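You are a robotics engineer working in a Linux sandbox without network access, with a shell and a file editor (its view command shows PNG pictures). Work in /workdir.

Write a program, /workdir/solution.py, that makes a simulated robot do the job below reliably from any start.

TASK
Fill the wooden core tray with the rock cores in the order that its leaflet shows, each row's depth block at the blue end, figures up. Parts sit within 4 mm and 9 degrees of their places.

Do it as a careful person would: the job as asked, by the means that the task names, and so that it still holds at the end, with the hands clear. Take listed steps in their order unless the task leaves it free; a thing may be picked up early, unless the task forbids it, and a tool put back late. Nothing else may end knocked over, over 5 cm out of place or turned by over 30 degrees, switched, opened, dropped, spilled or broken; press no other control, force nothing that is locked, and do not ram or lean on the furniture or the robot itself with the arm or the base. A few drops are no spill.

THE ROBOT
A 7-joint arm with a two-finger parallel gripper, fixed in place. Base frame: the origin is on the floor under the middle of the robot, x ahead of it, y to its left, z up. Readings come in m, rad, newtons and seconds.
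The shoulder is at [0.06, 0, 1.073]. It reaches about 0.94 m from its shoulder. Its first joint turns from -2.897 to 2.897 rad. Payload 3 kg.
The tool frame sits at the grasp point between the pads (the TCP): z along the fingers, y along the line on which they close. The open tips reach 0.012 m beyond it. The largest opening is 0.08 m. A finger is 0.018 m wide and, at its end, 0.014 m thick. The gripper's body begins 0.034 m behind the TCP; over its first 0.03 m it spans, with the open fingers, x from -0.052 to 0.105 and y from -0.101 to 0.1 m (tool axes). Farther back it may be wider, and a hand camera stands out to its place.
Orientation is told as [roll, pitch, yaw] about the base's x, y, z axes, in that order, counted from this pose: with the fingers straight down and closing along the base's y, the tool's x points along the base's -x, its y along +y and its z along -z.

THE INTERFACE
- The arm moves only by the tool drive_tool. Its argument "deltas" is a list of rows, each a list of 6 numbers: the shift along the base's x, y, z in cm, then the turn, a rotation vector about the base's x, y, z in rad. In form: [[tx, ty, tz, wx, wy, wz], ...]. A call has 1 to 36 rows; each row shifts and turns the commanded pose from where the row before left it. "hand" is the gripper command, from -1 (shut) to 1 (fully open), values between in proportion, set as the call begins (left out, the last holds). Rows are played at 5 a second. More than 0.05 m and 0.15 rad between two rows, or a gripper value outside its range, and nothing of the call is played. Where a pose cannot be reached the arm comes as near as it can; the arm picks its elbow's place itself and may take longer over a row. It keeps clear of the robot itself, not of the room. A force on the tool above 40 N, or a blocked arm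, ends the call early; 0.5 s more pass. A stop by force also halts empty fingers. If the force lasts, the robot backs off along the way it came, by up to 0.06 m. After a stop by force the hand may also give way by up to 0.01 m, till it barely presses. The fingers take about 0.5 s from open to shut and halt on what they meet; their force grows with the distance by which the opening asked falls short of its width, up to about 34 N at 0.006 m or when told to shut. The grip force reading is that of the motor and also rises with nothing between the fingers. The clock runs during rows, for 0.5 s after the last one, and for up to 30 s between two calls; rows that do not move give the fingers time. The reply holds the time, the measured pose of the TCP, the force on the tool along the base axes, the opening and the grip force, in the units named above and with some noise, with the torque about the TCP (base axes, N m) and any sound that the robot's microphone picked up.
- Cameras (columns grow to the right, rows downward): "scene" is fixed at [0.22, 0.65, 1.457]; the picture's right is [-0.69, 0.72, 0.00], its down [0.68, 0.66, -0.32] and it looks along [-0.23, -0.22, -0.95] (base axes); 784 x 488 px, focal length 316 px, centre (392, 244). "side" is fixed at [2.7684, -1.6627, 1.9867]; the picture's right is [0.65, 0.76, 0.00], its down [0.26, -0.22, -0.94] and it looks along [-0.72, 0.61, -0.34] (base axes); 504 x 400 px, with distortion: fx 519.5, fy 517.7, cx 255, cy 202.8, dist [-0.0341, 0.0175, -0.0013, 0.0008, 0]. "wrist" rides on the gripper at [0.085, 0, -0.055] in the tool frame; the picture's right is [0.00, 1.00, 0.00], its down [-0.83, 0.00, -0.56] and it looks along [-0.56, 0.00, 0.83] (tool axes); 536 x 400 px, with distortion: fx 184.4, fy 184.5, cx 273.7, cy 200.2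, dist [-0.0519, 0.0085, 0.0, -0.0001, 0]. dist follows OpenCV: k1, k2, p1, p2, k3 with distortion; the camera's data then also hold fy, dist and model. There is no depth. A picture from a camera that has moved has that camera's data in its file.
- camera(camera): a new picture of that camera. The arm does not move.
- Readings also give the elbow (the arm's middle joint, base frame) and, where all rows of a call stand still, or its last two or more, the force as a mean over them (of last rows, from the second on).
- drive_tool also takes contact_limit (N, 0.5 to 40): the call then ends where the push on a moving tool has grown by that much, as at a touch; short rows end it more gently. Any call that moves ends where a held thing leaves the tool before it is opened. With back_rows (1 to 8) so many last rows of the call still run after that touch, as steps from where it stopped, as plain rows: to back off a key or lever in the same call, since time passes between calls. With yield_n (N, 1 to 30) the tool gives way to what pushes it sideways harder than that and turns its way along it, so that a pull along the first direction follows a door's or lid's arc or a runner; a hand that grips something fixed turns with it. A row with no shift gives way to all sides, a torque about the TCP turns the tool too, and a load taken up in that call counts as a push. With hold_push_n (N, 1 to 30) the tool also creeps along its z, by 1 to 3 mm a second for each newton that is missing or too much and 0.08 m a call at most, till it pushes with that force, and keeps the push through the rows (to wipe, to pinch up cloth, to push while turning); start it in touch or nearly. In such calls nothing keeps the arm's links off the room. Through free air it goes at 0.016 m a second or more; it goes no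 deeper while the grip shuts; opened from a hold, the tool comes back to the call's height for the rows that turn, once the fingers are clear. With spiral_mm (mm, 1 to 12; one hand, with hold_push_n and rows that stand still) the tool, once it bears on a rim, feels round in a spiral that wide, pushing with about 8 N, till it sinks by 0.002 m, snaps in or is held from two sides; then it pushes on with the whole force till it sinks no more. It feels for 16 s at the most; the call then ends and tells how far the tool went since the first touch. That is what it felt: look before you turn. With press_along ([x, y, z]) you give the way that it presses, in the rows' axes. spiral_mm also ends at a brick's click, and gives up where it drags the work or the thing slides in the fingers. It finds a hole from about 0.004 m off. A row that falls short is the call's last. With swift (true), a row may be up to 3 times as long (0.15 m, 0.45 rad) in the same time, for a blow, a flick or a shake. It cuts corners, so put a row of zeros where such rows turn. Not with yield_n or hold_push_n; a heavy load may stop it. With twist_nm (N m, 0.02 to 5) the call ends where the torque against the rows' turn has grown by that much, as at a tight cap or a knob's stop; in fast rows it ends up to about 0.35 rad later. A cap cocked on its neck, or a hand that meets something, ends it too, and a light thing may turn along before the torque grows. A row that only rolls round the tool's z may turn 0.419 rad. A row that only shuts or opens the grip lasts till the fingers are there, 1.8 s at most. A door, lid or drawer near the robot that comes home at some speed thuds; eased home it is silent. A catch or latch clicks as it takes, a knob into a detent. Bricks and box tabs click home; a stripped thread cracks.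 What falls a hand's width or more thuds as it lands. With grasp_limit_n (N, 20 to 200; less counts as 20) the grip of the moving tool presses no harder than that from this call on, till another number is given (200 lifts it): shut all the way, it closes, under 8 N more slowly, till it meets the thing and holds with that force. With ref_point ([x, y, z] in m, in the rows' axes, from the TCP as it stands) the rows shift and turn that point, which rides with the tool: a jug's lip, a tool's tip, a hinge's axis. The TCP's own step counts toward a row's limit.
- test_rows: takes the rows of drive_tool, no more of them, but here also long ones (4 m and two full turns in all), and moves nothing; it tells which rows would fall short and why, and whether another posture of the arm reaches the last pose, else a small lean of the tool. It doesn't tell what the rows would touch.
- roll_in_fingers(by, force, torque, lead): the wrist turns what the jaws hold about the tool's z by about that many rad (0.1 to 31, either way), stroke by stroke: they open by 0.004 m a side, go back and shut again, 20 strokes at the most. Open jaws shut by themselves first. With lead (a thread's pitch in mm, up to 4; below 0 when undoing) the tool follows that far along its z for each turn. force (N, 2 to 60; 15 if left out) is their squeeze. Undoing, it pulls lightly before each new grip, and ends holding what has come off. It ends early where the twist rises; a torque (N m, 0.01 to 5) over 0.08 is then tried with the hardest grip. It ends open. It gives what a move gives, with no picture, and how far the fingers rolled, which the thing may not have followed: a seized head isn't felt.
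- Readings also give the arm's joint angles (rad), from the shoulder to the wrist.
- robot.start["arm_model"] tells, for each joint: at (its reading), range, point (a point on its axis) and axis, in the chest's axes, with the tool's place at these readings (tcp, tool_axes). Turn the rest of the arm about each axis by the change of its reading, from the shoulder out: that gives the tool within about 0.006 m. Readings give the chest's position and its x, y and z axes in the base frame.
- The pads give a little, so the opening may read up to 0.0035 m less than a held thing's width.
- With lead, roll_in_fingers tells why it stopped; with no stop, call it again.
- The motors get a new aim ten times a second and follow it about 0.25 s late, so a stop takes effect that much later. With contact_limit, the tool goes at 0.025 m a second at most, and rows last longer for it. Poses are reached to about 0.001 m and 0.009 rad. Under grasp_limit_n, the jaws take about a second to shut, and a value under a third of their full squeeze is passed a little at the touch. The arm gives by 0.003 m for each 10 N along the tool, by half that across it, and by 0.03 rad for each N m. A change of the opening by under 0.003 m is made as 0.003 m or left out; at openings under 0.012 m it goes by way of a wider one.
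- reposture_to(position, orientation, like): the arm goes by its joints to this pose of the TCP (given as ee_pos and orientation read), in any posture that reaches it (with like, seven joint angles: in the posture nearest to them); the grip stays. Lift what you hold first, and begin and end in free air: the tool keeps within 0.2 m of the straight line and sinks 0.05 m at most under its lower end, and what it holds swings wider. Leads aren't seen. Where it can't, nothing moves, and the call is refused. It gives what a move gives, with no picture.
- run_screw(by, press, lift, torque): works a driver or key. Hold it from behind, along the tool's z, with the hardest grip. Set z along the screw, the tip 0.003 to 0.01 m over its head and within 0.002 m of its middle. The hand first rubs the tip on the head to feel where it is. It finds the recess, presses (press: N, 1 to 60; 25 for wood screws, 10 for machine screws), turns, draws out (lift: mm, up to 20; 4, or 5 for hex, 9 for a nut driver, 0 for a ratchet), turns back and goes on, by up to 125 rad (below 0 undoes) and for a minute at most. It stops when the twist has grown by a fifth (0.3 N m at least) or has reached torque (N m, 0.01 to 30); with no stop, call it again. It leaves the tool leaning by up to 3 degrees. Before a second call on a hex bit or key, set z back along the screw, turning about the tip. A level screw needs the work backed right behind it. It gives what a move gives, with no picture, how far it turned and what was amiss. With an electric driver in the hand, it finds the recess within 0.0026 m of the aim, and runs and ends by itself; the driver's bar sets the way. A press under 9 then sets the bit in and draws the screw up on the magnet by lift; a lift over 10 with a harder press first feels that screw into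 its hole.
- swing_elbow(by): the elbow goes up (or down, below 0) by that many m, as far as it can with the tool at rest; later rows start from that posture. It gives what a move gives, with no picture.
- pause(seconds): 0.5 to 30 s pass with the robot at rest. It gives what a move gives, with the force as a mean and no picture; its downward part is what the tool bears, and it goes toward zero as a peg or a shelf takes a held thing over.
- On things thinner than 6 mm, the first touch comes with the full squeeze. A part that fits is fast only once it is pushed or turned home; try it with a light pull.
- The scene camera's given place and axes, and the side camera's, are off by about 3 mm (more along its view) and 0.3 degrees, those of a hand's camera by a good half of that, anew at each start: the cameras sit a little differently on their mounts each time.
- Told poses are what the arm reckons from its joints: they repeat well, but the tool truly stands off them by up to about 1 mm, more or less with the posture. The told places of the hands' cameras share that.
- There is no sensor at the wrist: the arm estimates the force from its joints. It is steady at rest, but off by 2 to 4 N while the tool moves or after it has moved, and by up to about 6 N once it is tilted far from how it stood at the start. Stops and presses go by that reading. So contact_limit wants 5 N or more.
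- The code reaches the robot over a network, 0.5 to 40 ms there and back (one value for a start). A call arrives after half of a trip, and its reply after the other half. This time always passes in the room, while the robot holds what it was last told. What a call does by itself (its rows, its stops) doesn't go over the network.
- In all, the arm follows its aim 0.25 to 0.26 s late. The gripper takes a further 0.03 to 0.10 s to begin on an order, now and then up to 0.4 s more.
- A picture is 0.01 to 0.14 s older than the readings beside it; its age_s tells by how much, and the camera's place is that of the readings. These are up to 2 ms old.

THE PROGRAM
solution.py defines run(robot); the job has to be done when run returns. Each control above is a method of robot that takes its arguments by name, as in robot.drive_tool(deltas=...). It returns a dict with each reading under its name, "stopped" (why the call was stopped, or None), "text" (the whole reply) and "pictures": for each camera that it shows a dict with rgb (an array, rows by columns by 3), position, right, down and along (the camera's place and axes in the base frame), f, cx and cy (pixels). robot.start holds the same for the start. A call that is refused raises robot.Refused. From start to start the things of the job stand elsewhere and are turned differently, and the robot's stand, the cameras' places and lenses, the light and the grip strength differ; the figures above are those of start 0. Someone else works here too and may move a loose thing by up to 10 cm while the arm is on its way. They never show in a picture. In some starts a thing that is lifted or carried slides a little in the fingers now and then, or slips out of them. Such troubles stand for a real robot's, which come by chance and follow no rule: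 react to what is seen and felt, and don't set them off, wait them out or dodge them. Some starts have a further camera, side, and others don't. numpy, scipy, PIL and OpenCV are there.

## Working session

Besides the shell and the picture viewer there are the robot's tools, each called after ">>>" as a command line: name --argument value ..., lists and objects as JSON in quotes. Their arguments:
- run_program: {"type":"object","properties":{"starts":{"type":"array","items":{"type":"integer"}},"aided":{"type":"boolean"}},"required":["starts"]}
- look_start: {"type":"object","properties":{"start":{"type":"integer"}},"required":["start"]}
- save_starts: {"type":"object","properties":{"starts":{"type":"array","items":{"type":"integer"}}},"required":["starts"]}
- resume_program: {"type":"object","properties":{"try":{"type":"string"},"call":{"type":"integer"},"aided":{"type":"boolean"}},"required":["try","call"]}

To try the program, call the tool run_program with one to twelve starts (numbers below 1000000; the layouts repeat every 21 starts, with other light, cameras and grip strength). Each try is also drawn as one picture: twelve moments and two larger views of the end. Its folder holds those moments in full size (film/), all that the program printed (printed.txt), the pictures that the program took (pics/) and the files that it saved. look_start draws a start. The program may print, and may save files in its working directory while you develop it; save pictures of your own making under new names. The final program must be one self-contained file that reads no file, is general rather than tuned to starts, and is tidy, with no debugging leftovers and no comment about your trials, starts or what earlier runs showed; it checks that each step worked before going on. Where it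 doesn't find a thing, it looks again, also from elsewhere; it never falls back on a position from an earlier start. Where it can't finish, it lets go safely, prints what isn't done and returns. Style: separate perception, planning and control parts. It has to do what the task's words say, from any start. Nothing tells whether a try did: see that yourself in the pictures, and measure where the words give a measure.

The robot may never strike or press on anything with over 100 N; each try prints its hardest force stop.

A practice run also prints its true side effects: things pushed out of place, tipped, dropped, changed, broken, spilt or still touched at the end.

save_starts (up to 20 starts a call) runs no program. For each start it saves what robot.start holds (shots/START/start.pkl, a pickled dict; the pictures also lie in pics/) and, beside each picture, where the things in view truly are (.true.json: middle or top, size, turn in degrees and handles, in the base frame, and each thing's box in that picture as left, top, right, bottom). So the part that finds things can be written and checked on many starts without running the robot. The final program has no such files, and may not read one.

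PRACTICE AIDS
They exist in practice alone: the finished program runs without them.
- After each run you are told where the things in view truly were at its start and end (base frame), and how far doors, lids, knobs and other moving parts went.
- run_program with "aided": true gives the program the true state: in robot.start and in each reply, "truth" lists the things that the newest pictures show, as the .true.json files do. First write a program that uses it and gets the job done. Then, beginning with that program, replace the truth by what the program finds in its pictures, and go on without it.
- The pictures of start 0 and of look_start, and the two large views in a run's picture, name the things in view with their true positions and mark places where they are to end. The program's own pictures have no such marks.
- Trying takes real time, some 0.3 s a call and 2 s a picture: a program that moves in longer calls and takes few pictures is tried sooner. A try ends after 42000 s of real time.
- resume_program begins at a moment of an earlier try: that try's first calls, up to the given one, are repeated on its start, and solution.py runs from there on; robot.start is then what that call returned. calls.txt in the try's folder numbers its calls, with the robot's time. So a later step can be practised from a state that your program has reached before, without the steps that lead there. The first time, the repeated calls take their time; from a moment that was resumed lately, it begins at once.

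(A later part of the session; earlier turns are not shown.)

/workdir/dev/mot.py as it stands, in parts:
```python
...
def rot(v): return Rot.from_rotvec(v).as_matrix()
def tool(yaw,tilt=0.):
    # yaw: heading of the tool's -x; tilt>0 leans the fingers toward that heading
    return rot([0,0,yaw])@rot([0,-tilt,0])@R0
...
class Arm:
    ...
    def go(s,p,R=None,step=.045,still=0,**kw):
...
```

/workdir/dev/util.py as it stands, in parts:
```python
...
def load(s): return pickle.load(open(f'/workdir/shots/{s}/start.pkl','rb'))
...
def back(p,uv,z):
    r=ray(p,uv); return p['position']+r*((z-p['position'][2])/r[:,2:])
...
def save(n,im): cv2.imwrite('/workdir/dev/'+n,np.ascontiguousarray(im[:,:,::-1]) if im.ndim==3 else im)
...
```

View /workdir/dev/t.png

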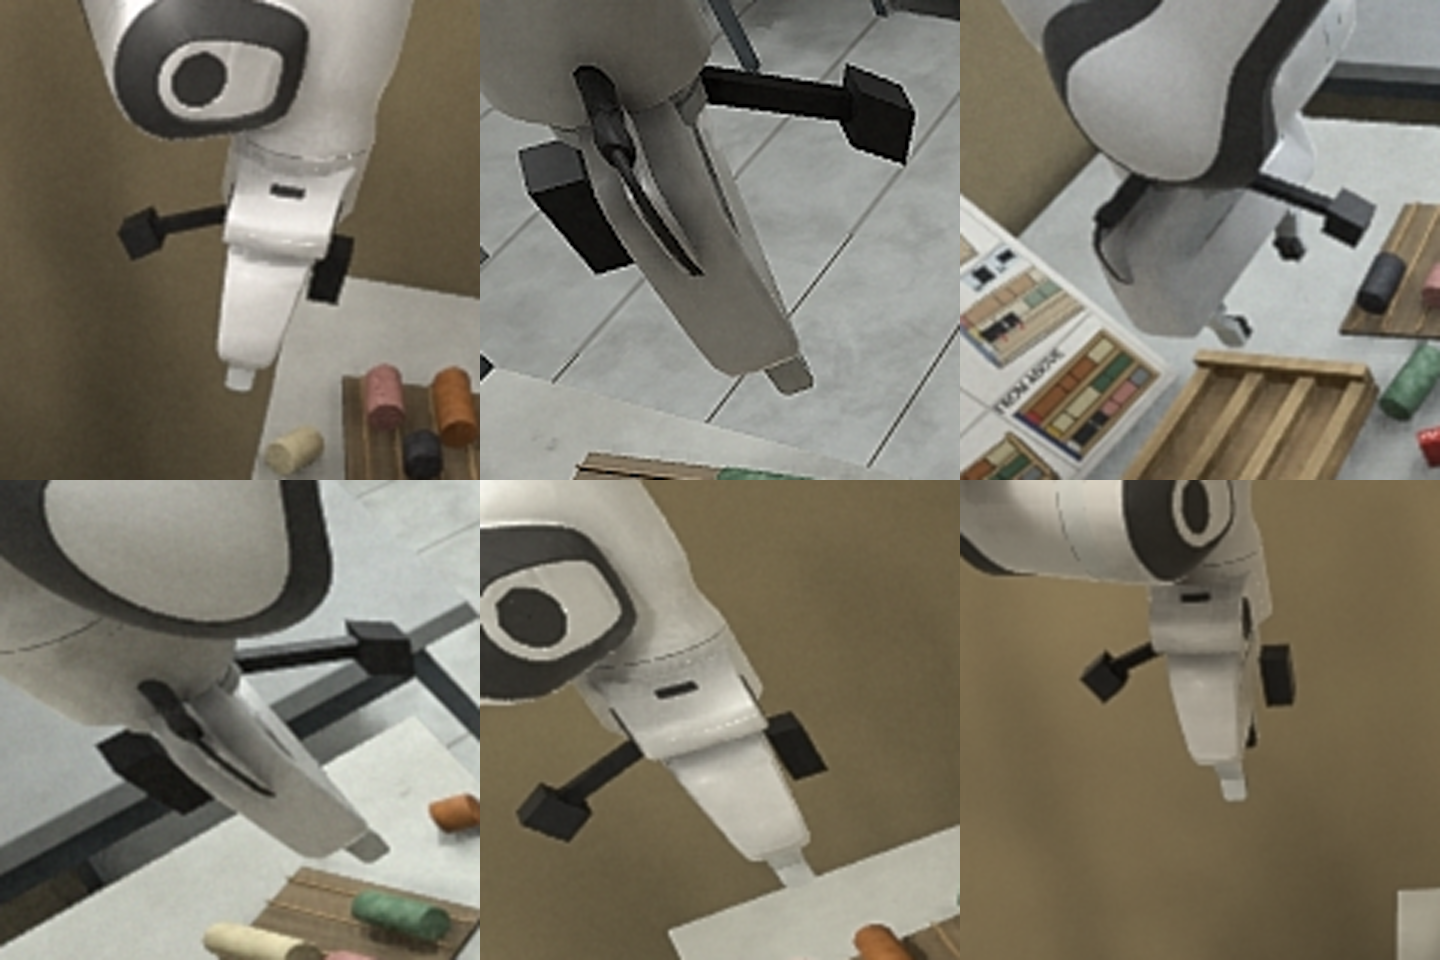

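```bash
cd /workdir && cat dev/mot.py > solution.py && cat >> solution.py <<'EOF'
S=np.array([.06,0,1.073])
def span(p,R):
    z=R[:,2]; w=p-.207*z-S; a=w@z; b=np.linalg.norm(w-a*z); return np.hypot(a,b-.088)
def run(robot):
    a=Arm(robot)
    c=np.array([.34287,.41361,0]); u=np.array([.7071,-.7071,0]); v=np.array([.7071,.7071,0]); y=np.pi/4; Z=np.array([0,0,1.])
    def tr(n): return [t for t in a.last['truth'] if t['name'].startswith(n)][0]
    def show(m,n=None):
        r=a.last; print(m,r['clock'],r['ee_pos'],r['orientation'],r['ft_force'],r['finger_gap'],r['gripper_force'],r['stopped'],[ (k,r[k]) for k in r if 'sound' in k or 'hear' in k],n and [tr(n)[k] for k in ('centre','yaw','tilt')])
    a.go(c+Z*.8,tool(-y),hand=-1,still=2); show('above')
    for nm,q in (('floor',c),('end',c+u*.1575),('table',c-v*.13)):
        a.go(q+Z*.8,still=1); a.go(q+Z*.74,step=.002,contact_limit=5); show(nm); a.last=robot.pause(seconds=.5); show(nm); a.go(q+Z*.81)
    a.go(c+Z*.8,hand=-.1,still=3); a.go(c+Z*.76,step=.002,contact_limit=5); show('div'); a.go(c+Z*.86)
    def pick(n,yaw0,dz,off=0):
        t=tr(n); ya=np.radians(t['yaw'])+(np.pi/2 if 'depth' in n else 0); ya=yaw0+(ya-yaw0+np.pi/2)%np.pi-np.pi/2
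        R=tool(ya); p=np.array(t['centre'])+Z*dz-R[:,0]*off
        a.go(p*[1,1,0]+Z*.85,R,hand=.4,still=1); robot.camera(camera='wrist')
        a.go(p,step=.02,still=1); show('at',n)
        a.go(p,hand=-1); show('shut',n)
        a.go(p*[1,1,0]+Z*.85,step=.03,still=2); show('up',n); robot.camera(camera='wrist')
    def place(n,x,row,z):
        p=c+u*(x-.15)+v*.055*row
        a.go(p+Z*.85,tool(-y),still=1); a.go(p+Z*.825,still=2); robot.camera(camera='wrist'); show('over',n); print('   aim',p.round(4))
        a.go(p+Z*z,step=.005,contact_limit=7,still=1); show('down',n)
        a.go(a.p,hand=0.0); show('open',n)
        a.go(p+Z*.84,step=.02,still=1); show('off',n); robot.camera(camera='wrist')
    robot.camera(camera='scene')
    pick('yellow depth',.5,.012,.003); place('yellow depth',.0105+.003,0,.787)
    pick('red depth',0,.012,.003); place('red depth',.0105+.003,1,.787)
    robot.camera(camera='scene');a.go(a.p)
    pick('long sand',0,.007); place('long sand',.0213+.0475,1,.7815)
    robot.camera(camera='scene');a.go(a.p)
    pick('short lime',0,.002); place('short lime',.0213+.024,0,.7815)
    robot.camera(camera='scene');a.go(a.p)
    pick('medium lime',0,.002)
    q=c-v*.16; a.go(q+Z*.85,tool(y)); a.go(q+Z*.77); a.go(q+Z*.755,step=.002,contact_limit=5); show('table','medium lime')
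    a.go(a.p,hand=.1); show('open','medium lime'); a.go(a.p+Z*.08,step=.02,hand=.4); show('up','medium lime'); robot.camera(camera='wrist'); a.last=robot.pause(seconds=10); show('later','medium lime')
    a.go(np.array([.12,.6,.92]),tool(1.47+1.5)); a.go(a.p,tool(1.47+3.0),still=1); print(a.last['text'])
    e=np.array([np.cos(1.47),np.sin(1.47),0]); t=np.array([-e[1],e[0],0])
    for lr,lt,dy in ((0,0,0),(.3,0,0),(.6,0,0),(.75,0,0),(.65,.3,0),(.65,-.3,0),(.5,.5,.7),(.5,-.5,-.9),(.65,.3,.6)):
        R=rot(np.cross(e*lr+t*lt,Z))@tool(1.47+np.pi+dy)
        p0=S*[1,1,0]+e*.7+Z*.765
        rs=np.arange(.7,.92,.0005); r1=rs[np.argmax([span(S*[1,1,0]+e*r+Z*.765,R)>.70 for r in rs])]
        rows=a.rows(p0,R,.1,.3)+[list(np.r_[e*(r1-.7)*100,0,0,0])]+[list(np.r_[e*.15,0,0,0])]*20
        r=robot.test_rows(deltas=[[float(x) for x in w] for w in rows])
        print(lr,lt,dy,'r(.70)',round(r1,3),'n0',len(rows)-20,r['text'][:330])
EOF
```

```text
(no output)
```

>>> run_program --starts '[1]' --aided true

```text
start 1: the program ran to its end; ended at 129 s after 99 calls; force stops 0; side effects: none; picture: runs/005_start1/film.png
truly, at the start (base frame, m): red depth block middle [0.304, 0.191, 0.759], turned 2.0 degrees; long sandstone core middle [0.018, 0.612, 0.766], turned -45.0 degrees; short sandstone core middle [0.432, 0.104, 0.758], turned -86.0 degrees; medium sandstone core middle [0.355, 0.669, 0.758], turned -73.0 degrees; medium limestone core middle [0.145, 0.583, 0.766], turned -45.0 degrees; yellow depth block middle [0.15, 0.389, 0.759], turned 139.0 degrees; short limestone core middle [0.046, 0.484, 0.766], turned -45.0 degrees; long limestone core middle [0.644, 0.179, 0.766], turned -30.0 degrees; short schist core middle [0.067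, 0.661, 0.766], turned -45.0 degrees; long schist core middle [0.376, 0.127, 0.758], turned -157.0 degrees; white depth block middle [0.09, 0.391, 0.759], turned -136.0 degrees; long basalt core middle [0.599, 0.352, 0.763], turned 93.0 degrees; short basalt core middle [0.095, 0.534, 0.766], turned -45.0 degrees; short granite core middle [0.549, 0.234, 0.766], turned -30.0 degrees; long granite core middle [-0.032, 0.562, 0.766], turned -45.0 degrees; gneiss core middle [0.307, 0.768, 0.758], turned -157.0 degrees
truly, at the end (base frame, m): red depth block middle [0.286, 0.554, 0.774], turned 43.0 degrees; long sandstone core middle [0.327, 0.51, 0.773], turned -46.0 degrees; short sandstone core middle [0.432, 0.104, 0.758], turned -86.0 degrees; medium sandstone core middle [0.355, 0.669, 0.758], turned -73.0 degrees; medium limestone core middle [0.23, 0.301, 0.758], turned 45.0 degrees; yellow depth block middle [0.247, 0.514, 0.774], turned 44.0 degrees; short limestone core middle [0.069, 0.522, 0.766], turned -54.0 degrees; long limestone core middle [0.644, 0.179, 0.766], turned -30.0 degrees; short schist core middle [0.075, 0.67, 0.766], turned -46.0 degrees; long schist core middle [0.376, 0.127, 0.758], turned -157.0 degrees; white depth block middle [0.09, 0.391, 0.759], turned -136.0 degrees; long basalt core middle [0.599, 0.352, 0.763], turned 93.0 degrees; short basalt core middle [0.101, 0.543, 0.766], turned -49.0 degrees; short granite core middle [0.549, 0.234, 0.766], turned -30.0 degrees; long granite core middle [-0.025, 0.571, 0.766], turned -46.0 degrees; gneiss core middle [0.307, 0.768, 0.758], turned -157.0 degrees
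 0.0, 0.785] [-0.5, -1.7, -2.4] 0.0559 0.0 None [] [[0.23, 0.301, 0.758], 45.0, 0]
later 122.2 [0.2296, 0.3012, 0.8405] [-0.002, 0.0, 0.785] [-0.5, -1.6, -2.5] 0.0559 0.1 None [] [[0.23, 0.301, 0.758], 45.0, 0]
clock: 128.9
ee_pos: [0.1199, 0.6007, 0.9208]
orientation: [0.0, -0.002, -1.815]
ft_force: [-0.6, 0.3, -2.2]
wrist_torque: [0.07, -0.07, -0.23]
finger_gap: 0.0559
gripper_force: 0.1
joint angles: [1.735, 0.363, -0.276, 2.005, 0.138, 0.791, -3.087]
elbow: [0.0519, 0.1881, 1.3399]
joints allow a turn about the tool's z of: [3.665, -0.698]
chest position: [-0.0, 0.0001, 1.0731]
chest axes: [[1.0, 0.0, 0.0], [0.0, 1.0, 0.0], [0.0, 0.0, 1.0]]
0 0 0 r(.70) 0.781 n0 3 would fall short: row 19, 20, 21, 22, 23 (row 19: the arm is stretched; short by 0.004 m and 0.0 rad; no clear posture reaches the last pose from here; it does with the tool turned by [0.524, -0.052, 0.0] rad about the base axes)
0.3 0 0 r(.70) 0.832 n0 3 would fall short: row 19, 20, 21, 22, 23 (row 19: the arm is stretched; short by 0.004 m and 0.0 rad; no clear posture reaches the last pose from here)
0.6 0 0 r(.70) 0.864 n0 4 would fall short: row 20, 21, 22, 23, 24 (row 20: the arm is stretched; short by 0.004 m and 0.0 rad; no clear posture reaches the last pose from here)
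0.75 0 0 r(.70) 0.871 n0 4 would fall short: row 20, 21, 22, 23, 24 (row 20: the arm is stretched; short by 0.004 m and 0.0 rad; no clear posture reaches the last pose from here)
0.65 0.3 0 r(.70) 0.865 n0 4 would fall short: row 20, 21, 22, 23, 24 (row 20: the arm is stretched; short by 0.004 m and 0.0 rad; no clear posture reaches the last pose from here)
0.65 -0.3 0 r(.70) 0.865 n0 4 would fall short: row 19, 20, 21, 22, 23, 24 (row 19: the arm is stretched; short by 0.004 m and 0.0 rad; no clear posture reaches the last pose from here)
0.5 0.5 0.7 r(.70) 0.847 n0 5 would fall short: row 5, 6, 7, 8, 9, 10, 11, 12, 13, 14, 15, 16, 17, 18, 19, 20, 21, 22, 23, 24, 25 (row 5: joint 2, 7 at its end (1 is at the shoulder); short by 0.048 m and 0.0 rad; no clear posture reaches the last pose from here)
0.5 -0.5 -0.9 r(.70) 0.847 n0 5 would fall short: row 20, 21, 22, 23, 24, 25 (row 20: the arm is stretched; short by 0.003 m and 0.0 rad; no clear posture reaches the last pose from here)
0.65 0.3 0.6 r(.70) 0.865 n0 5 would fall short: row 13, 14, 15, 16, 17, 18, 19, 20, 21, 22, 23, 24, 25 (row 13: joint 2, 7 at its end (1 is at the shoulder); short by 0.004 m and 0.0 rad; no clear posture reaches the last pose from here)
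```

```bash
cd /workdir && cat $(ls -d runs/* | tail -1)/printed.txt | cut -c1-400
```

```text
above 2.4 [0.3429, 0.4133, 0.8002] [-0.002, -0.002, -0.787] [-0.2, 0.3, 1.5] 0.0 17.2 None [] None
STOP stopped in row 20: the force on the tool changed by as much as was asked; the commanded pose now lies on the row's line, as far along as the tool got
floor 7.9 [0.3425, 0.4143, 0.7671] [-0.002, -0.002, -0.787] [-1.3, 0.2, -0.4] 0.0 16.5 stopped in row 20: the force on the tool changed by as much as was asked; the commanded pose now lies on the row's line, as far along as the tool got [] None
floor 8.9 [0.3425, 0.4143, 0.7671] [0.0, -0.002, -0.787] [-1.4, 0.1, -0.4] 0.0 17.3 None [] None
STOP stopped in row 6: the force on the tool changed by as much as was asked; the commanded pose now lies on the row's line, as far along as the tool got
end 12.9 [0.454, 0.3018, 0.7933] [0.0, -0.002, -0.787] [0.0, -1.7, 0.5] 0.0 16.8 stopped in row 6: the force on the tool changed by as much as was asked; the commanded pose now lies on the row's line, as far along as the tool got [] None
end 13.9 [0.4541, 0.3018, 0.7932] [0.0, -0.002, -0.787] [-0.1, -1.8, 0.1] 0.0 17.8 None [] None
STOP stopped in row 27: the force on the tool changed by as much as was asked; the commanded pose now lies on the row's line, as far along as the tool got
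table 22.4 [0.2506, 0.3217, 0.7522] [-0.001, -0.002, -0.787] [-2.8, -6.1, 6.5] 0.0 17.8 stopped in row 27: the force on the tool changed by as much as was asked; the commanded pose now lies on the row's line, as far along as the tool got [] None
table 23.5 [0.2506, 0.3218, 0.7522] [0.0, -0.002, -0.787] [-1.6, -3.7, 0.4] 0.0 17.5 None [] None
STOP stopped in row 12: the force on the tool changed by as much as was asked; the commanded pose now lies on the row's line, as far along as the tool got
div 29.2 [0.3429, 0.4137, 0.7812] [0.0, -0.002, -0.787] [0.0, -0.4, 4.6] 0.0361 0.0 stopped in row 12: the force on the tool changed by as much as was asked; the commanded pose now lies on the row's line, as far along as the tool got [] None
at 35.0 [0.1527, 0.3905, 0.7713] [0.0, 0.002, 0.859] [-1.9, -0.5, -0.1] 0.0559 0.0 None [] [[0.15, 0.389, 0.759], 139.0, 0]
shut 35.9 [0.1527, 0.3904, 0.7713] [0.0, 0.002, 0.857] [-2.0, -0.4, 0.0] 0.0361 22.5 None [] [[0.151, 0.389, 0.759], 139.0, 0]
up 37.4 [0.1521, 0.3905, 0.8505] [0.0, 0.002, 0.857] [-1.6, -0.6, -2.8] 0.0361 21.6 None [] [[0.151, 0.388, 0.838], 139.0, 0]
over 41.8 [0.2465, 0.5093, 0.8252] [0.002, 0.0, -0.78] [-1.6, -0.8, 0.4] 0.0361 22.2 None [] [[0.245, 0.511, 0.813], 45.0, 0]
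   aim [0.2464 0.5101 0.    ]
down 44.2 [0.2467, 0.5096, 0.7879] [0.002, 0.0, -0.78] [-2.3, 0.0, 0.4] 0.0361 21.8 None [] [[0.245, 0.511, 0.776], 45.0, 0]
open 45.1 [0.2467, 0.5096, 0.788] [0.002, 0.0, -0.78] [-2.3, -0.1, 0.6] 0.04 0.0 None [] [[0.245, 0.512, 0.774], 45.0, 0]
off 46.5 [0.2474, 0.509, 0.8409] [0.002, 0.0, -0.78] [-0.7, -0.3, -1.8] 0.04 0.1 None [] [[0.245, 0.512, 0.774], 45.0, 0]
at 51.4 [0.3045, 0.1873, 0.7724] [-0.001, 0.002, -1.532] [-1.0, -1.9, 0.9] 0.0559 0.0 None [] [[0.304, 0.191, 0.759], 2.0, 0]
shut 52.9 [0.3042, 0.1872, 0.7726] [-0.004, 0.002, -1.534] [-0.9, -1.2, 1.2] 0.0357 22.3 None [] [[0.304, 0.191, 0.759], 2.0, 0]
up 54.7 [0.304, 0.1867, 0.851] [0.002, 0.001, -1.536] [-0.9, -0.6, -0.6] 0.0357 22.3 None [] [[0.304, 0.19, 0.837], 2.0, 0]
over 58.4 [0.2855, 0.5479, 0.8257] [0.0, 0.004, -0.785] [-2.0, 0.2, 1.8] 0.0357 21.9 None [] [[0.283, 0.55, 0.812], 45.0, 0]
   aim [0.2852 0.549  0.    ]
down 60.8 [0.2854, 0.5475, 0.7889] [0.0, 0.004, -0.785] [-1.2, 0.4, 0.1] 0.0357 21.5 None [] [[0.283, 0.55, 0.775], 45.0, 0]
open 61.7 [0.2854, 0.5475, 0.7889] [0.0, 0.004, -0.785] [-1.4, 0.2, 0.2] 0.0398 0.0 None [] [[0.283, 0.551, 0.774], 44.0, 0]
off 63.1 [0.286, 0.5482, 0.8418] [0.0, 0.004, -0.785] [-1.2, -0.9, -2.7] 0.0398 0.0 None [] [[0.283, 0.551, 0.774], 44.0, 0]
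at 67.8 [0.0408, 0.6048, 0.7733] [0.0, 0.004, -0.784] [-3.3, -2.3, 3.4] 0.0559 0.0 None [] [[0.019, 0.613, 0.766], -45.0, 8]
shut 70.0 [0.042, 0.6052, 0.7734] [0.0, 0.002, -0.784] [-1.2, 0.4, 0.6] 0.0363 21.5 None [] [[0.027, 0.62, 0.767], -46.0, 9]
up 72.3 [0.0422, 0.6057, 0.851] [0.0, 0.002, -0.784] [-1.3, 0.0, -2.0] 0.0363 22.2 None [] [[0.027, 0.621, 0.844], -46.0, 9]
over 75.8 [0.3488, 0.5026, 0.8258] [0.0, 0.002, -0.784] [-0.5, 0.3, -3.9] 0.0363 21.7 None [] [[0.334, 0.518, 0.819], -46.0, 9]
   aim [0.3243 0.5099 0.    ]
STOP stopped in row 9: the force on the tool changed by as much as was asked; the commanded pose now lies on the row's line, as far along as the tool got
down 78.2 [0.3491, 0.5027, 0.7912] [0.0, 0.002, -0.784] [-0.5, -1.1, -0.8] 0.0363 22.3 stopped in row 9: the force on the tool changed by as much as was asked; the commanded pose now lies on the row's line, as far along as the tool got [] [[0.334, 0.518, 0.785], -45.0, 9]
open 79.2 [0.3487, 0.5027, 0.7912] [-0.002, 0.002, -0.784] [-1.0, -0.5, 0.2] 0.0407 0.2 None [] [[0.332, 0.516, 0.779], -45.0, 29]
off 80.5 [0.3235, 0.5106, 0.8399] [-0.002, 0.002, -0.784] [-1.3, -1.1, -1.6] 0.0403 0.0 None [] [[0.327, 0.51, 0.773], -46.0, 58]
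at 85.3 [0.0511, 0.492, 0.7676] [0.0, 0.002, -0.797] [-1.5, 0.2, 1.7] 0.0564 0.1 None [] [[0.052, 0.492, 0.766], -46.0, 0]
shut 86.8 [0.0511, 0.492, 0.7676] [0.0, 0.002, -0.797] [-1.0, 0.0, 1.3] 0.0357 22.1 None [] [[0.052, 0.492, 0.766], -46.0, 0]
STOP stopped in row 4: the held thing left the tool; the commanded pose is now the measured one
up 87.9 [0.0512, 0.4922, 0.8494] [0.0, -0.004, -0.798] [-1.6, 0.0, -0.6] 0.0 18.1 stopped in row 4: the held thing left the tool; the commanded pose is now the measured one [] [[0.069, 0.522, 0.766], -54.0, 154]
over 90.9 [0.2687, 0.4875, 0.8248] [-0.002, -0.003, -0.787] [-2.6, 0.1, -0.7] 0.0 17.6 None [] [[0.069, 0.522, 0.766], -54.0, 154]
   aim [0.2688 0.4876 0.    ]
down 93.5 [0.2684, 0.4877, 0.7816] [-0.002, -0.003, -0.787] [0.1, -1.5, 0.6] 0.0 17.1 None [] [[0.069, 0.522, 0.766], -54.0, 154]
open 94.6 [0.2684, 0.4877, 0.7816] [-0.002, -0.003, -0.787] [0.0, -1.3, 0.6] 0.04 0.0 None [] [[0.069, 0.522, 0.766], -54.0, 154]
off 96.0 [0.2688, 0.4876, 0.8399] [0.0, 0.0, -0.786] [-2.7, -1.3, -0.2] 0.04 0.0 None [] [[0.069, 0.522, 0.766], -54.0, 154]
at 100.2 [0.1524, 0.5899, 0.7681] [0.0, 0.005, -0.805] [0.1, 0.9, 1.8] 0.0559 0.2 None [] [[0.152, 0.59, 0.766], -46.0, 1]
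shut 101.6 [0.1523, 0.5901, 0.7684] [-0.001, -0.002, -0.804] [-1.2, 0.8, 0.7] 0.0359 22.1 None [] [[0.152, 0.59, 0.766], -46.0, 1]
up 103.2 [0.1523, 0.5903, 0.8496] [0.002, 0.0, -0.805] [-1.7, -1.6, -3.3] 0.0359 22.2 None [] [[0.152, 0.59, 0.848], -46.0, 0]
STOP stopped in row 7: the force on the tool changed by as much as was asked; the commanded pose now lies on the row's line, as far along as the tool got
table 109.3 [0.2299, 0.3013, 0.7607] [-0.002, -0.002, 0.785] [-0.8, -2.0, -0.9] 0.0359 21.6 stopped in row 7: the force on the tool changed by as much as was asked; the commanded pose now lies on the row's line, as far along as the tool got [] [[0.23, 0.301, 0.758], 45.0, 0]
open 110.2 [0.23, 0.3012, 0.7604] [-0.002, 0.0, 0.785] [-0.4, -1.8, -0.6] 0.0437 0.0 None [] [[0.23, 0.301, 0.758], 45.0, 0]
up 111.6 [0.2294, 0.301, 0.8404] [-0.004, 0.0, 0.785] [-0.5, -1.7, -2.4] 0.0559 0.0 None [] [[0.23, 0.301, 0.758], 45.0, 0]
later 122.2 [0.2296, 0.3012, 0.8405] [-0.002, 0.0, 0.785] [-0.5, -1.6, -2.5] 0.0559 0.1 None [] [[0.23, 0.301, 0.758], 45.0, 0]
clock: 128.9
ee_pos: [0.1199, 0.6007, 0.9208]
orientation: [0.0, -0.002, -1.815]
ft_force: [-0.6, 0.3, -2.2]
wrist_torque: [0.07, -0.07, -0.23]
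finger_gap: 0.0559
gripper_force: 0.1
joint angles: [1.735, 0.363, -0.276, 2.005, 0.138, 0.791, -3.087]
elbow: [0.0519, 0.1881, 1.3399]
joints allow a turn about the tool's z of: [3.665, -0.698]
chest position: [-0.0, 0.0001, 1.0731]
chest axes: [[1.0, 0.0, 0.0], [0.0, 1.0, 0.0], [0.0, 0.0, 1.0]]
0 0 0 r(.70) 0.781 n0 3 would fall short: row 19, 20, 21, 22, 23 (row 19: the arm is stretched; short by 0.004 m and 0.0 rad; no clear posture reaches the last pose from here; it does with the tool turned by [0.524, -0.052, 0.0] rad about the base axes)
0.3 0 0 r(.70) 0.832 n0 3 would fall short: row 19, 20, 21, 22, 23 (row 19: the arm is stretched; short by 0.004 m and 0.0 rad; no clear posture reaches the last pose from here)
0.6 0 0 r(.70) 0.864 n0 4 would fall short: row 20, 21, 22, 23, 24 (row 20: the arm is stretched; short by 0.004 m and 0.0 rad; no clear posture reaches the last pose from here)
0.75 0 0 r(.70) 0.871 n0 4 would fall short: row 20, 21, 22, 23, 24 (row 20: the arm is stretched; short by 0.004 m and 0.0 rad; no clear posture reaches the last pose from here)
0.65 0.3 0 r(.70) 0.865 n0 4 would fall short: row 20, 21, 22, 23, 24 (row 20: the arm is stretched; short by 0.004 m and 0.0 rad; no clear posture reaches the last pose from here)
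0.65 -0.3 0 r(.70) 0.865 n0 4 would fall short: row 19, 20, 21, 22, 23, 24 (row 19: the arm is stretched; short by 0.004 m and 0.0 rad; no clear posture reaches the last pose from here)
0.5 0.5 0.7 r(.70) 0.847 n0 5 would fall short: row 5, 6, 7, 8, 9, 10, 11, 12, 13, 14, 15, 16, 17, 18, 19, 20, 21, 22, 23, 24, 25 (row 5: joint 2, 7 at its end (1 is at the shoulder); short by 0.048 m and 0.0 rad; no clear posture reaches the last pose from here)
0.5 -0.5 -0.9 r(.70) 0.847 n0 5 would fall short: row 20, 21, 22, 23, 24, 25 (row 20: the arm is stretched; short by 0.003 m and 0.0 rad; no clear posture reaches the last pose from here)
0.65 0.3 0.6 r(.70) 0.865 n0 5 would fall short: row 13, 14, 15, 16, 17, 18, 19, 20, 21, 22, 23, 24, 25 (row 13: joint 2, 7 at its end (1 is at the shoulder); short by 0.004 m and 0.0 rad; no clear posture reaches the last pose from here)
```

```bash
mkdir -p /workdir/dev/src && cd /workdir/dev
cat > src/a_head.py <<'EOF'
"""Fills the core tray with its depth blocks and rock cores as the leaflet shows.

Parts of this file: the things of the job, geometry, perception, planning, control, and the job
itself. Lengths are in m, angles in rad, poses in the base frame unless said otherwise.
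"""
import itertools

import cv2
import numpy as np
from scipy import ndimage
from scipy.spatial.transform import Rotation

# ======================================================================================
# The things of the job
# ======================================================================================

TABLE_Z = 0.74
CORE_RADIUS = 0.018
CORE_LENGTHS = {
    "sandstone": (0.040, 0.065, 0.095),
    "limestone": (0.048, 0.072, 0.096),
    "schist": (0.048, 0.080),
    "basalt": (0.040, 0.068),
    "granite": (0.040, 0.072),
    "gneiss": (0.052,),
}
BLOCK_COLOURS = ("red", "yellow", "white")
BLOCK_HALF = np.array([0.009, 0.018, 0.019])  # the figures are on its +z face

# Tray frame: origin under its middle, x from the blue end along the rows, z up.
ROW_LENGTH = 0.300
ROW_PITCH = 0.055
WALL = 0.015
FLOOR_TOP, DIVIDER_TOP, END_TOP = 0.015, 0.029, 0.041
TRAY_HALF = np.array([ROW_LENGTH / 2 + WALL, 1.5 * ROW_PITCH + WALL / 2])
EOF
cat > src/b_geometry.py <<'EOF'

# ======================================================================================
# Geometry
# ======================================================================================

X, Y, Z = np.eye(3)


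def norm(v):
    return np.linalg.norm(v, axis=-1)


def unit(v):
    return v / np.maximum(norm(v), 1e-12)[..., None]


def turn(vector):
    return Rotation.from_rotvec(vector).as_matrix()


def turn_vector(matrix):
    return Rotation.from_matrix(matrix).as_rotvec()


def heading(angle):
    return np.array([np.cos(angle), np.sin(angle), 0.0])


def bearing(v):
    return np.arctan2(v[1], v[0])


def at_height(point, z):
    return np.array([point[0], point[1], z])


def lattice(*axes):
    return np.stack(np.meshgrid(*axes, indexing="ij"), -1).reshape(-1, len(axes))


class Pose:
    """A frame: its origin p and its axes, the columns of R."""

    def __init__(self, p=(0.0, 0.0, 0.0), R=np.eye(3)):
        self.p = np.array(p, float)
        self.R = np.array(R, float)

    def __matmul__(self, other):
        return Pose(self.outer(other.p), self.R @ other.R)

    def inverse(self):
        return Pose(-self.p @ self.R, self.R.T)

    def outer(self, points):
        return points @ self.R.T + self.p

    def inner(self, points):
        return (points - self.p) @ self.R

    def shifted(self, shift):
        return Pose(self.p + shift, self.R)

    def nudged(self, step):
        """Shifted by step[:3] and turned by step[3:], both in its own axes."""
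        return self @ Pose(step[:3], turn(step[3:]))

    def step_to(self, other):
        return np.r_[self.inner(other.p), turn_vector(self.R.T @ other.R)]


def line_points(a, b, spacing):
    """Points along a straight edge, and the edge's direction at each."""
    count = max(2, int(norm(b - a) / spacing))
    share = (np.arange(count)[:, None] + 1) / (count + 1)
    return a + share * (b - a), np.tile(unit(b - a), (count, 1))


def joined(pieces):
    return tuple(np.concatenate(column) for column in zip(*pieces))


class Box:
    """A box about `middle`, square to the frame that it is given in."""

    def __init__(self, half, middle=(0.0, 0.0, 0.0)):
        self.half = np.array(half, float)
        self.middle = np.array(middle, float)

    def depth(self, eye, rays):
        """Multiple of each ray at which it enters the shape; infinite where it misses."""
        eye = eye - self.middle.astype(rays.dtype)
        near, far = -np.inf, np.inf
        for k, half in enumerate(self.half.tolist()):
            slope = 1 / np.where(rays[..., k] == 0, 1e-12, rays[..., k])
            middle, reach = -eye[..., k] * slope, half * np.abs(slope)
            near, far = np.maximum(near, middle - reach), np.minimum(far, middle + reach)
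        return np.where((near < far) & (near > 0), near, np.inf)

    def distance(self, points):
        beyond = np.abs(points - self.middle) - self.half
        return norm(np.maximum(beyond, 0)) + np.minimum(beyond.max(-1), 0)

    def edges(self, eye, spacing):
        """Points and directions of the edges that face the eye."""
        eye = eye - self.middle
        pieces = []
        for k, a, b in itertools.product(range(3), (-1, 1), (-1, 1)):
            sides = np.roll([0, a, b], k)
            if np.any(sides * eye > self.half):
                middle, run = self.middle + sides * self.half, np.eye(3)[k] * self.half
                pieces.append(line_points(middle - run, middle + run, spacing))
        return joined(pieces)

    def surface(self):
        grid = lattice(*[np.linspace(-1, 1, 5)] * 3)
        return self.middle + grid[np.abs(grid).max(1) == 1] * self.half


class Cylinder:
    """A core: its axis is x."""

    def __init__(self, length):
        self.half = np.array([length / 2, CORE_RADIUS, CORE_RADIUS])

    def depth(self, eye, rays):
        a = rays[..., 1] ** 2 + rays[..., 2] ** 2 + 1e-12
        b = rays[..., 1] * eye[..., 1] + rays[..., 2] * eye[..., 2]
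        square = b * b - a * (eye[..., 1] ** 2 + eye[..., 2] ** 2 - CORE_RADIUS ** 2)
        root = np.sqrt(np.maximum(square, 0))
        slope = 1 / np.where(rays[..., 0] == 0, 1e-12, rays[..., 0])
        middle, reach = -eye[..., 0] * slope, float(self.half[0]) * np.abs(slope)
        near = np.maximum((-b - root) / a, middle - reach)
        far = np.minimum((-b + root) / a, middle + reach)
        return np.where((near < far) & (near > 0), near, np.inf)

    def distance(self, points):
        along = np.abs(points[..., 0]) - self.half[0]
        across = np.hypot(points[..., 1], points[..., 2]) - CORE_RADIUS
        outside = np.hypot(np.maximum(along, 0), np.maximum(across, 0))
        return outside + np.minimum(np.maximum(along, across), 0)

    @staticmethod
    def _spokes(angles):
        return np.stack([0 * angles, np.cos(angles), np.sin(angles)], -1)

    def edges(self, eye, spacing):
        run = X * self.half[0]
        spokes = self._spokes(np.arange(0, 2 * np.pi, spacing / CORE_RADIUS))
        pieces = []
        for end in (-1, 1):
            seen = spokes[(end * eye[0] > self.half[0]) | (spokes @ eye > CORE_RADIUS)]
            pieces.append((end * run + CORE_RADIUS * seen, np.cross(X, seen)))
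        if norm(eye[1:]) > CORE_RADIUS:
            grazing = np.arccos(CORE_RADIUS / norm(eye[1:])) * np.array([-1, 1])
            for side in CORE_RADIUS * self._spokes(bearing(eye[1:]) + grazing):
                pieces.append(line_points(side - run, side + run, spacing))
        return joined(pieces)

    def surface(self):
        ring = CORE_RADIUS * self._spokes(np.arange(16) * np.pi / 8)
        return np.vstack([ring + X * x for x in np.linspace(-1, 1, 7) * self.half[0]])


class TrayShape:
    """The tray's floor, its four long walls and its two ends."""

    def __init__(self):
        self.floor = Box([*TRAY_HALF, FLOOR_TOP / 2], Z * FLOOR_TOP / 2)
        self.dividers = [Box([ROW_LENGTH / 2, WALL / 2, DIVIDER_TOP / 2],
                             [0, k * ROW_PITCH, DIVIDER_TOP / 2]) for k in (-1.5, -0.5, 0.5, 1.5)]
        self.ends = [Box([WALL / 2, TRAY_HALF[1], END_TOP / 2],
                         [k * (ROW_LENGTH + WALL) / 2, 0, END_TOP / 2]) for k in (-1, 1)]
        self.boxes = [self.floor] + self.dividers + self.ends
        self.half = np.array([*TRAY_HALF, END_TOP])

    def depth(self, eye, rays):
        return np.min([box.depth(eye, rays) for box in self.boxes], 0)

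    def distance(self, points):
        return np.min([box.distance(points) for box in self.boxes], 0)

    def edges(self, eye, spacing):
        """The long upper edges of all walls, which show from anywhere above."""
        pieces = []
        for boxes, along, across, sparse in ((self.dividers, X, Y, 3), (self.ends, Y, X, 1)):
            for box, side in itertools.product(boxes, (-1, 1)):
                middle, run = box.middle + (Z + side * across) * box.half, along * box.half
                pieces.append(line_points(middle - run, middle + run, spacing * sparse))
        return joined(pieces)


class Body:
    """A shape at a pose; the pose is None while it is not known."""

    def __init__(self, shape, pose=None):
        self.shape = shape
        self.pose = pose

    def depth(self, eye, rays):
        return self.shape.depth(self.pose.inner(eye), rays @ self.pose.R)

    def distance(self, points):
        return self.shape.distance(self.pose.inner(points))


def nearest_depth(bodies, eye, rays):
    depth = np.full(rays.shape[:-1], np.inf)
    for body in bodies:
        depth = np.minimum(depth, body.depth(eye, rays))
    return depth
EOF
cat > src/c_view.py <<'EOF'


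# ======================================================================================
# Perception: pictures
# ======================================================================================

FINGER_PROFILE = ((0.0120, 0.0145), (-0.006, 0.0170), (-0.021, 0.0265), (-0.036, 0.0265))  # z, thickness
FINGER_HALF_WIDTH = 0.0095


def camera_pose(picture):
    return Pose(picture["position"], np.transpose([picture[k] for k in ("right", "down", "along")]))


def sample(image, pixels, method=cv2.INTER_LINEAR):
    """The image at pixel places (column, row), given in an array of any shape."""
    flat = np.asarray(pixels, np.float32).reshape(-1, 2)
    count, width = len(flat), 256
    padded = np.pad(flat, ((0, width - count % width), (0, 0))).reshape(-1, width, 2)
    values = cv2.remap(image, padded, None, method, borderMode=cv2.BORDER_REPLICATE)
    values = values.reshape((-1,) + image.shape[2:])[:count]
    return values.reshape(pixels.shape[:-1] + image.shape[2:])


class View:
    """One picture with the camera that took it."""

    def __init__(self, picture):
        self.rgb = np.asarray(picture["rgb"], np.float32)
        self.told = self.pose = camera_pose(picture)
        self.focal = np.array([picture["f"], picture.get("fy", picture["f"])])
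        self.centre = np.array([picture["cx"], picture["cy"]]) - 0.5
        self.lens = np.array(picture.get("dist", np.zeros(5)), float)
        self.size = np.array(self.rgb.shape[1::-1])
        self.open = np.pad(np.ones(self.size[::-1] - 4, np.uint8), 2)

    def _bend(self, flat):
        k1, k2, p1, p2, k3 = self.lens
        x, y = flat[..., 0], flat[..., 1]
        r2 = np.minimum(x * x + y * y, 6.0)
        scale = 1 + r2 * (k1 + r2 * (k2 + r2 * k3))
        return np.stack([x * scale + 2 * p1 * x * y + p2 * (r2 + 2 * x * x),
                         y * scale + 2 * p2 * x * y + p1 * (r2 + 2 * y * y)], -1)

    def project(self, points):
        local = self.pose.inner(points)
        flat = np.clip(local[..., :2] / np.maximum(local[..., 2:], 1e-6), -5, 5)
        return self._bend(flat) * self.focal + self.centre

    def rays(self, pixels):
        bent = (pixels - self.centre) / self.focal
        flat = bent
        for _ in range(6):
            flat = flat + bent - self._bend(flat)
        return unit(np.concatenate([flat, np.ones_like(flat[..., :1])], -1)) @ self.pose.R.T

    def on_level(self, pixels, z):
        """Where the pixels' rays come down to height z."""
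        rays = self.rays(pixels)
        return self.pose.p + rays * (z - self.pose.p[2]) / np.minimum(rays[..., 2:], -1e-3)

    def shows(self, pixels):
        """Which pixel places lie in the picture and are not covered by the hand."""
        return sample(self.open, pixels, cv2.INTER_NEAREST) > 0

    def cover(self, corners):
        hull = cv2.convexHull(np.round(self.project(corners)).astype(np.int32))
        cv2.fillConvexPoly(self.open, hull, 0)
        cv2.polylines(self.open, [hull], True, 0, 5)

    def cover_hand(self, tool, gap):
        """Blanks out the fingers and the gripper's body."""
        for side, pair in itertools.product((-1, 1), itertools.pairwise(FINGER_PROFILE)):
            self.cover(tool.outer(np.array([
                (x, side * (gap / 2 + y), z) for z, thickness in pair for y in (0, thickness)
                for x in (-FINGER_HALF_WIDTH, FINGER_HALF_WIDTH + 0.001)])))
        rim = self.project(tool.outer(np.array([0.009, 0, -0.0315])))
        self.open[int(rim[1]) - 2:] = 0
EOF
python3 -c "
from util import *
p=load(0)['pictures']['scene']
u=np.array([.7071,-.7071,0]);v=np.array([.7071,.7071,0])
print('wall',back(p,[(469,40),(478,130),(490,230)],0)@u,'table',back(p,[(556,242),(603,486),(8,252)],.74)@np.c_[u,v])
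ims=[]
for s in range(21):
    p=load(s)['pictures']['scene']; im=p['rgb'].astype(float)+5
    c=np.log(im[...,2]/im[...,0]); 
    ims.append(cv2.resize(np.clip(c*300,0,255).astype(np.uint8),None,fx=.4,fy=.4,interpolation=cv2.INTER_AREA))
save('t.png',grid(ims,5))
"
```

```text
wall [-0.81503038 -0.80093183 -0.79833413] table [[-0.70208363  0.37863574]
 [-0.70193973  0.87039304]
 [ 0.60378436  0.3796208 ]]
```

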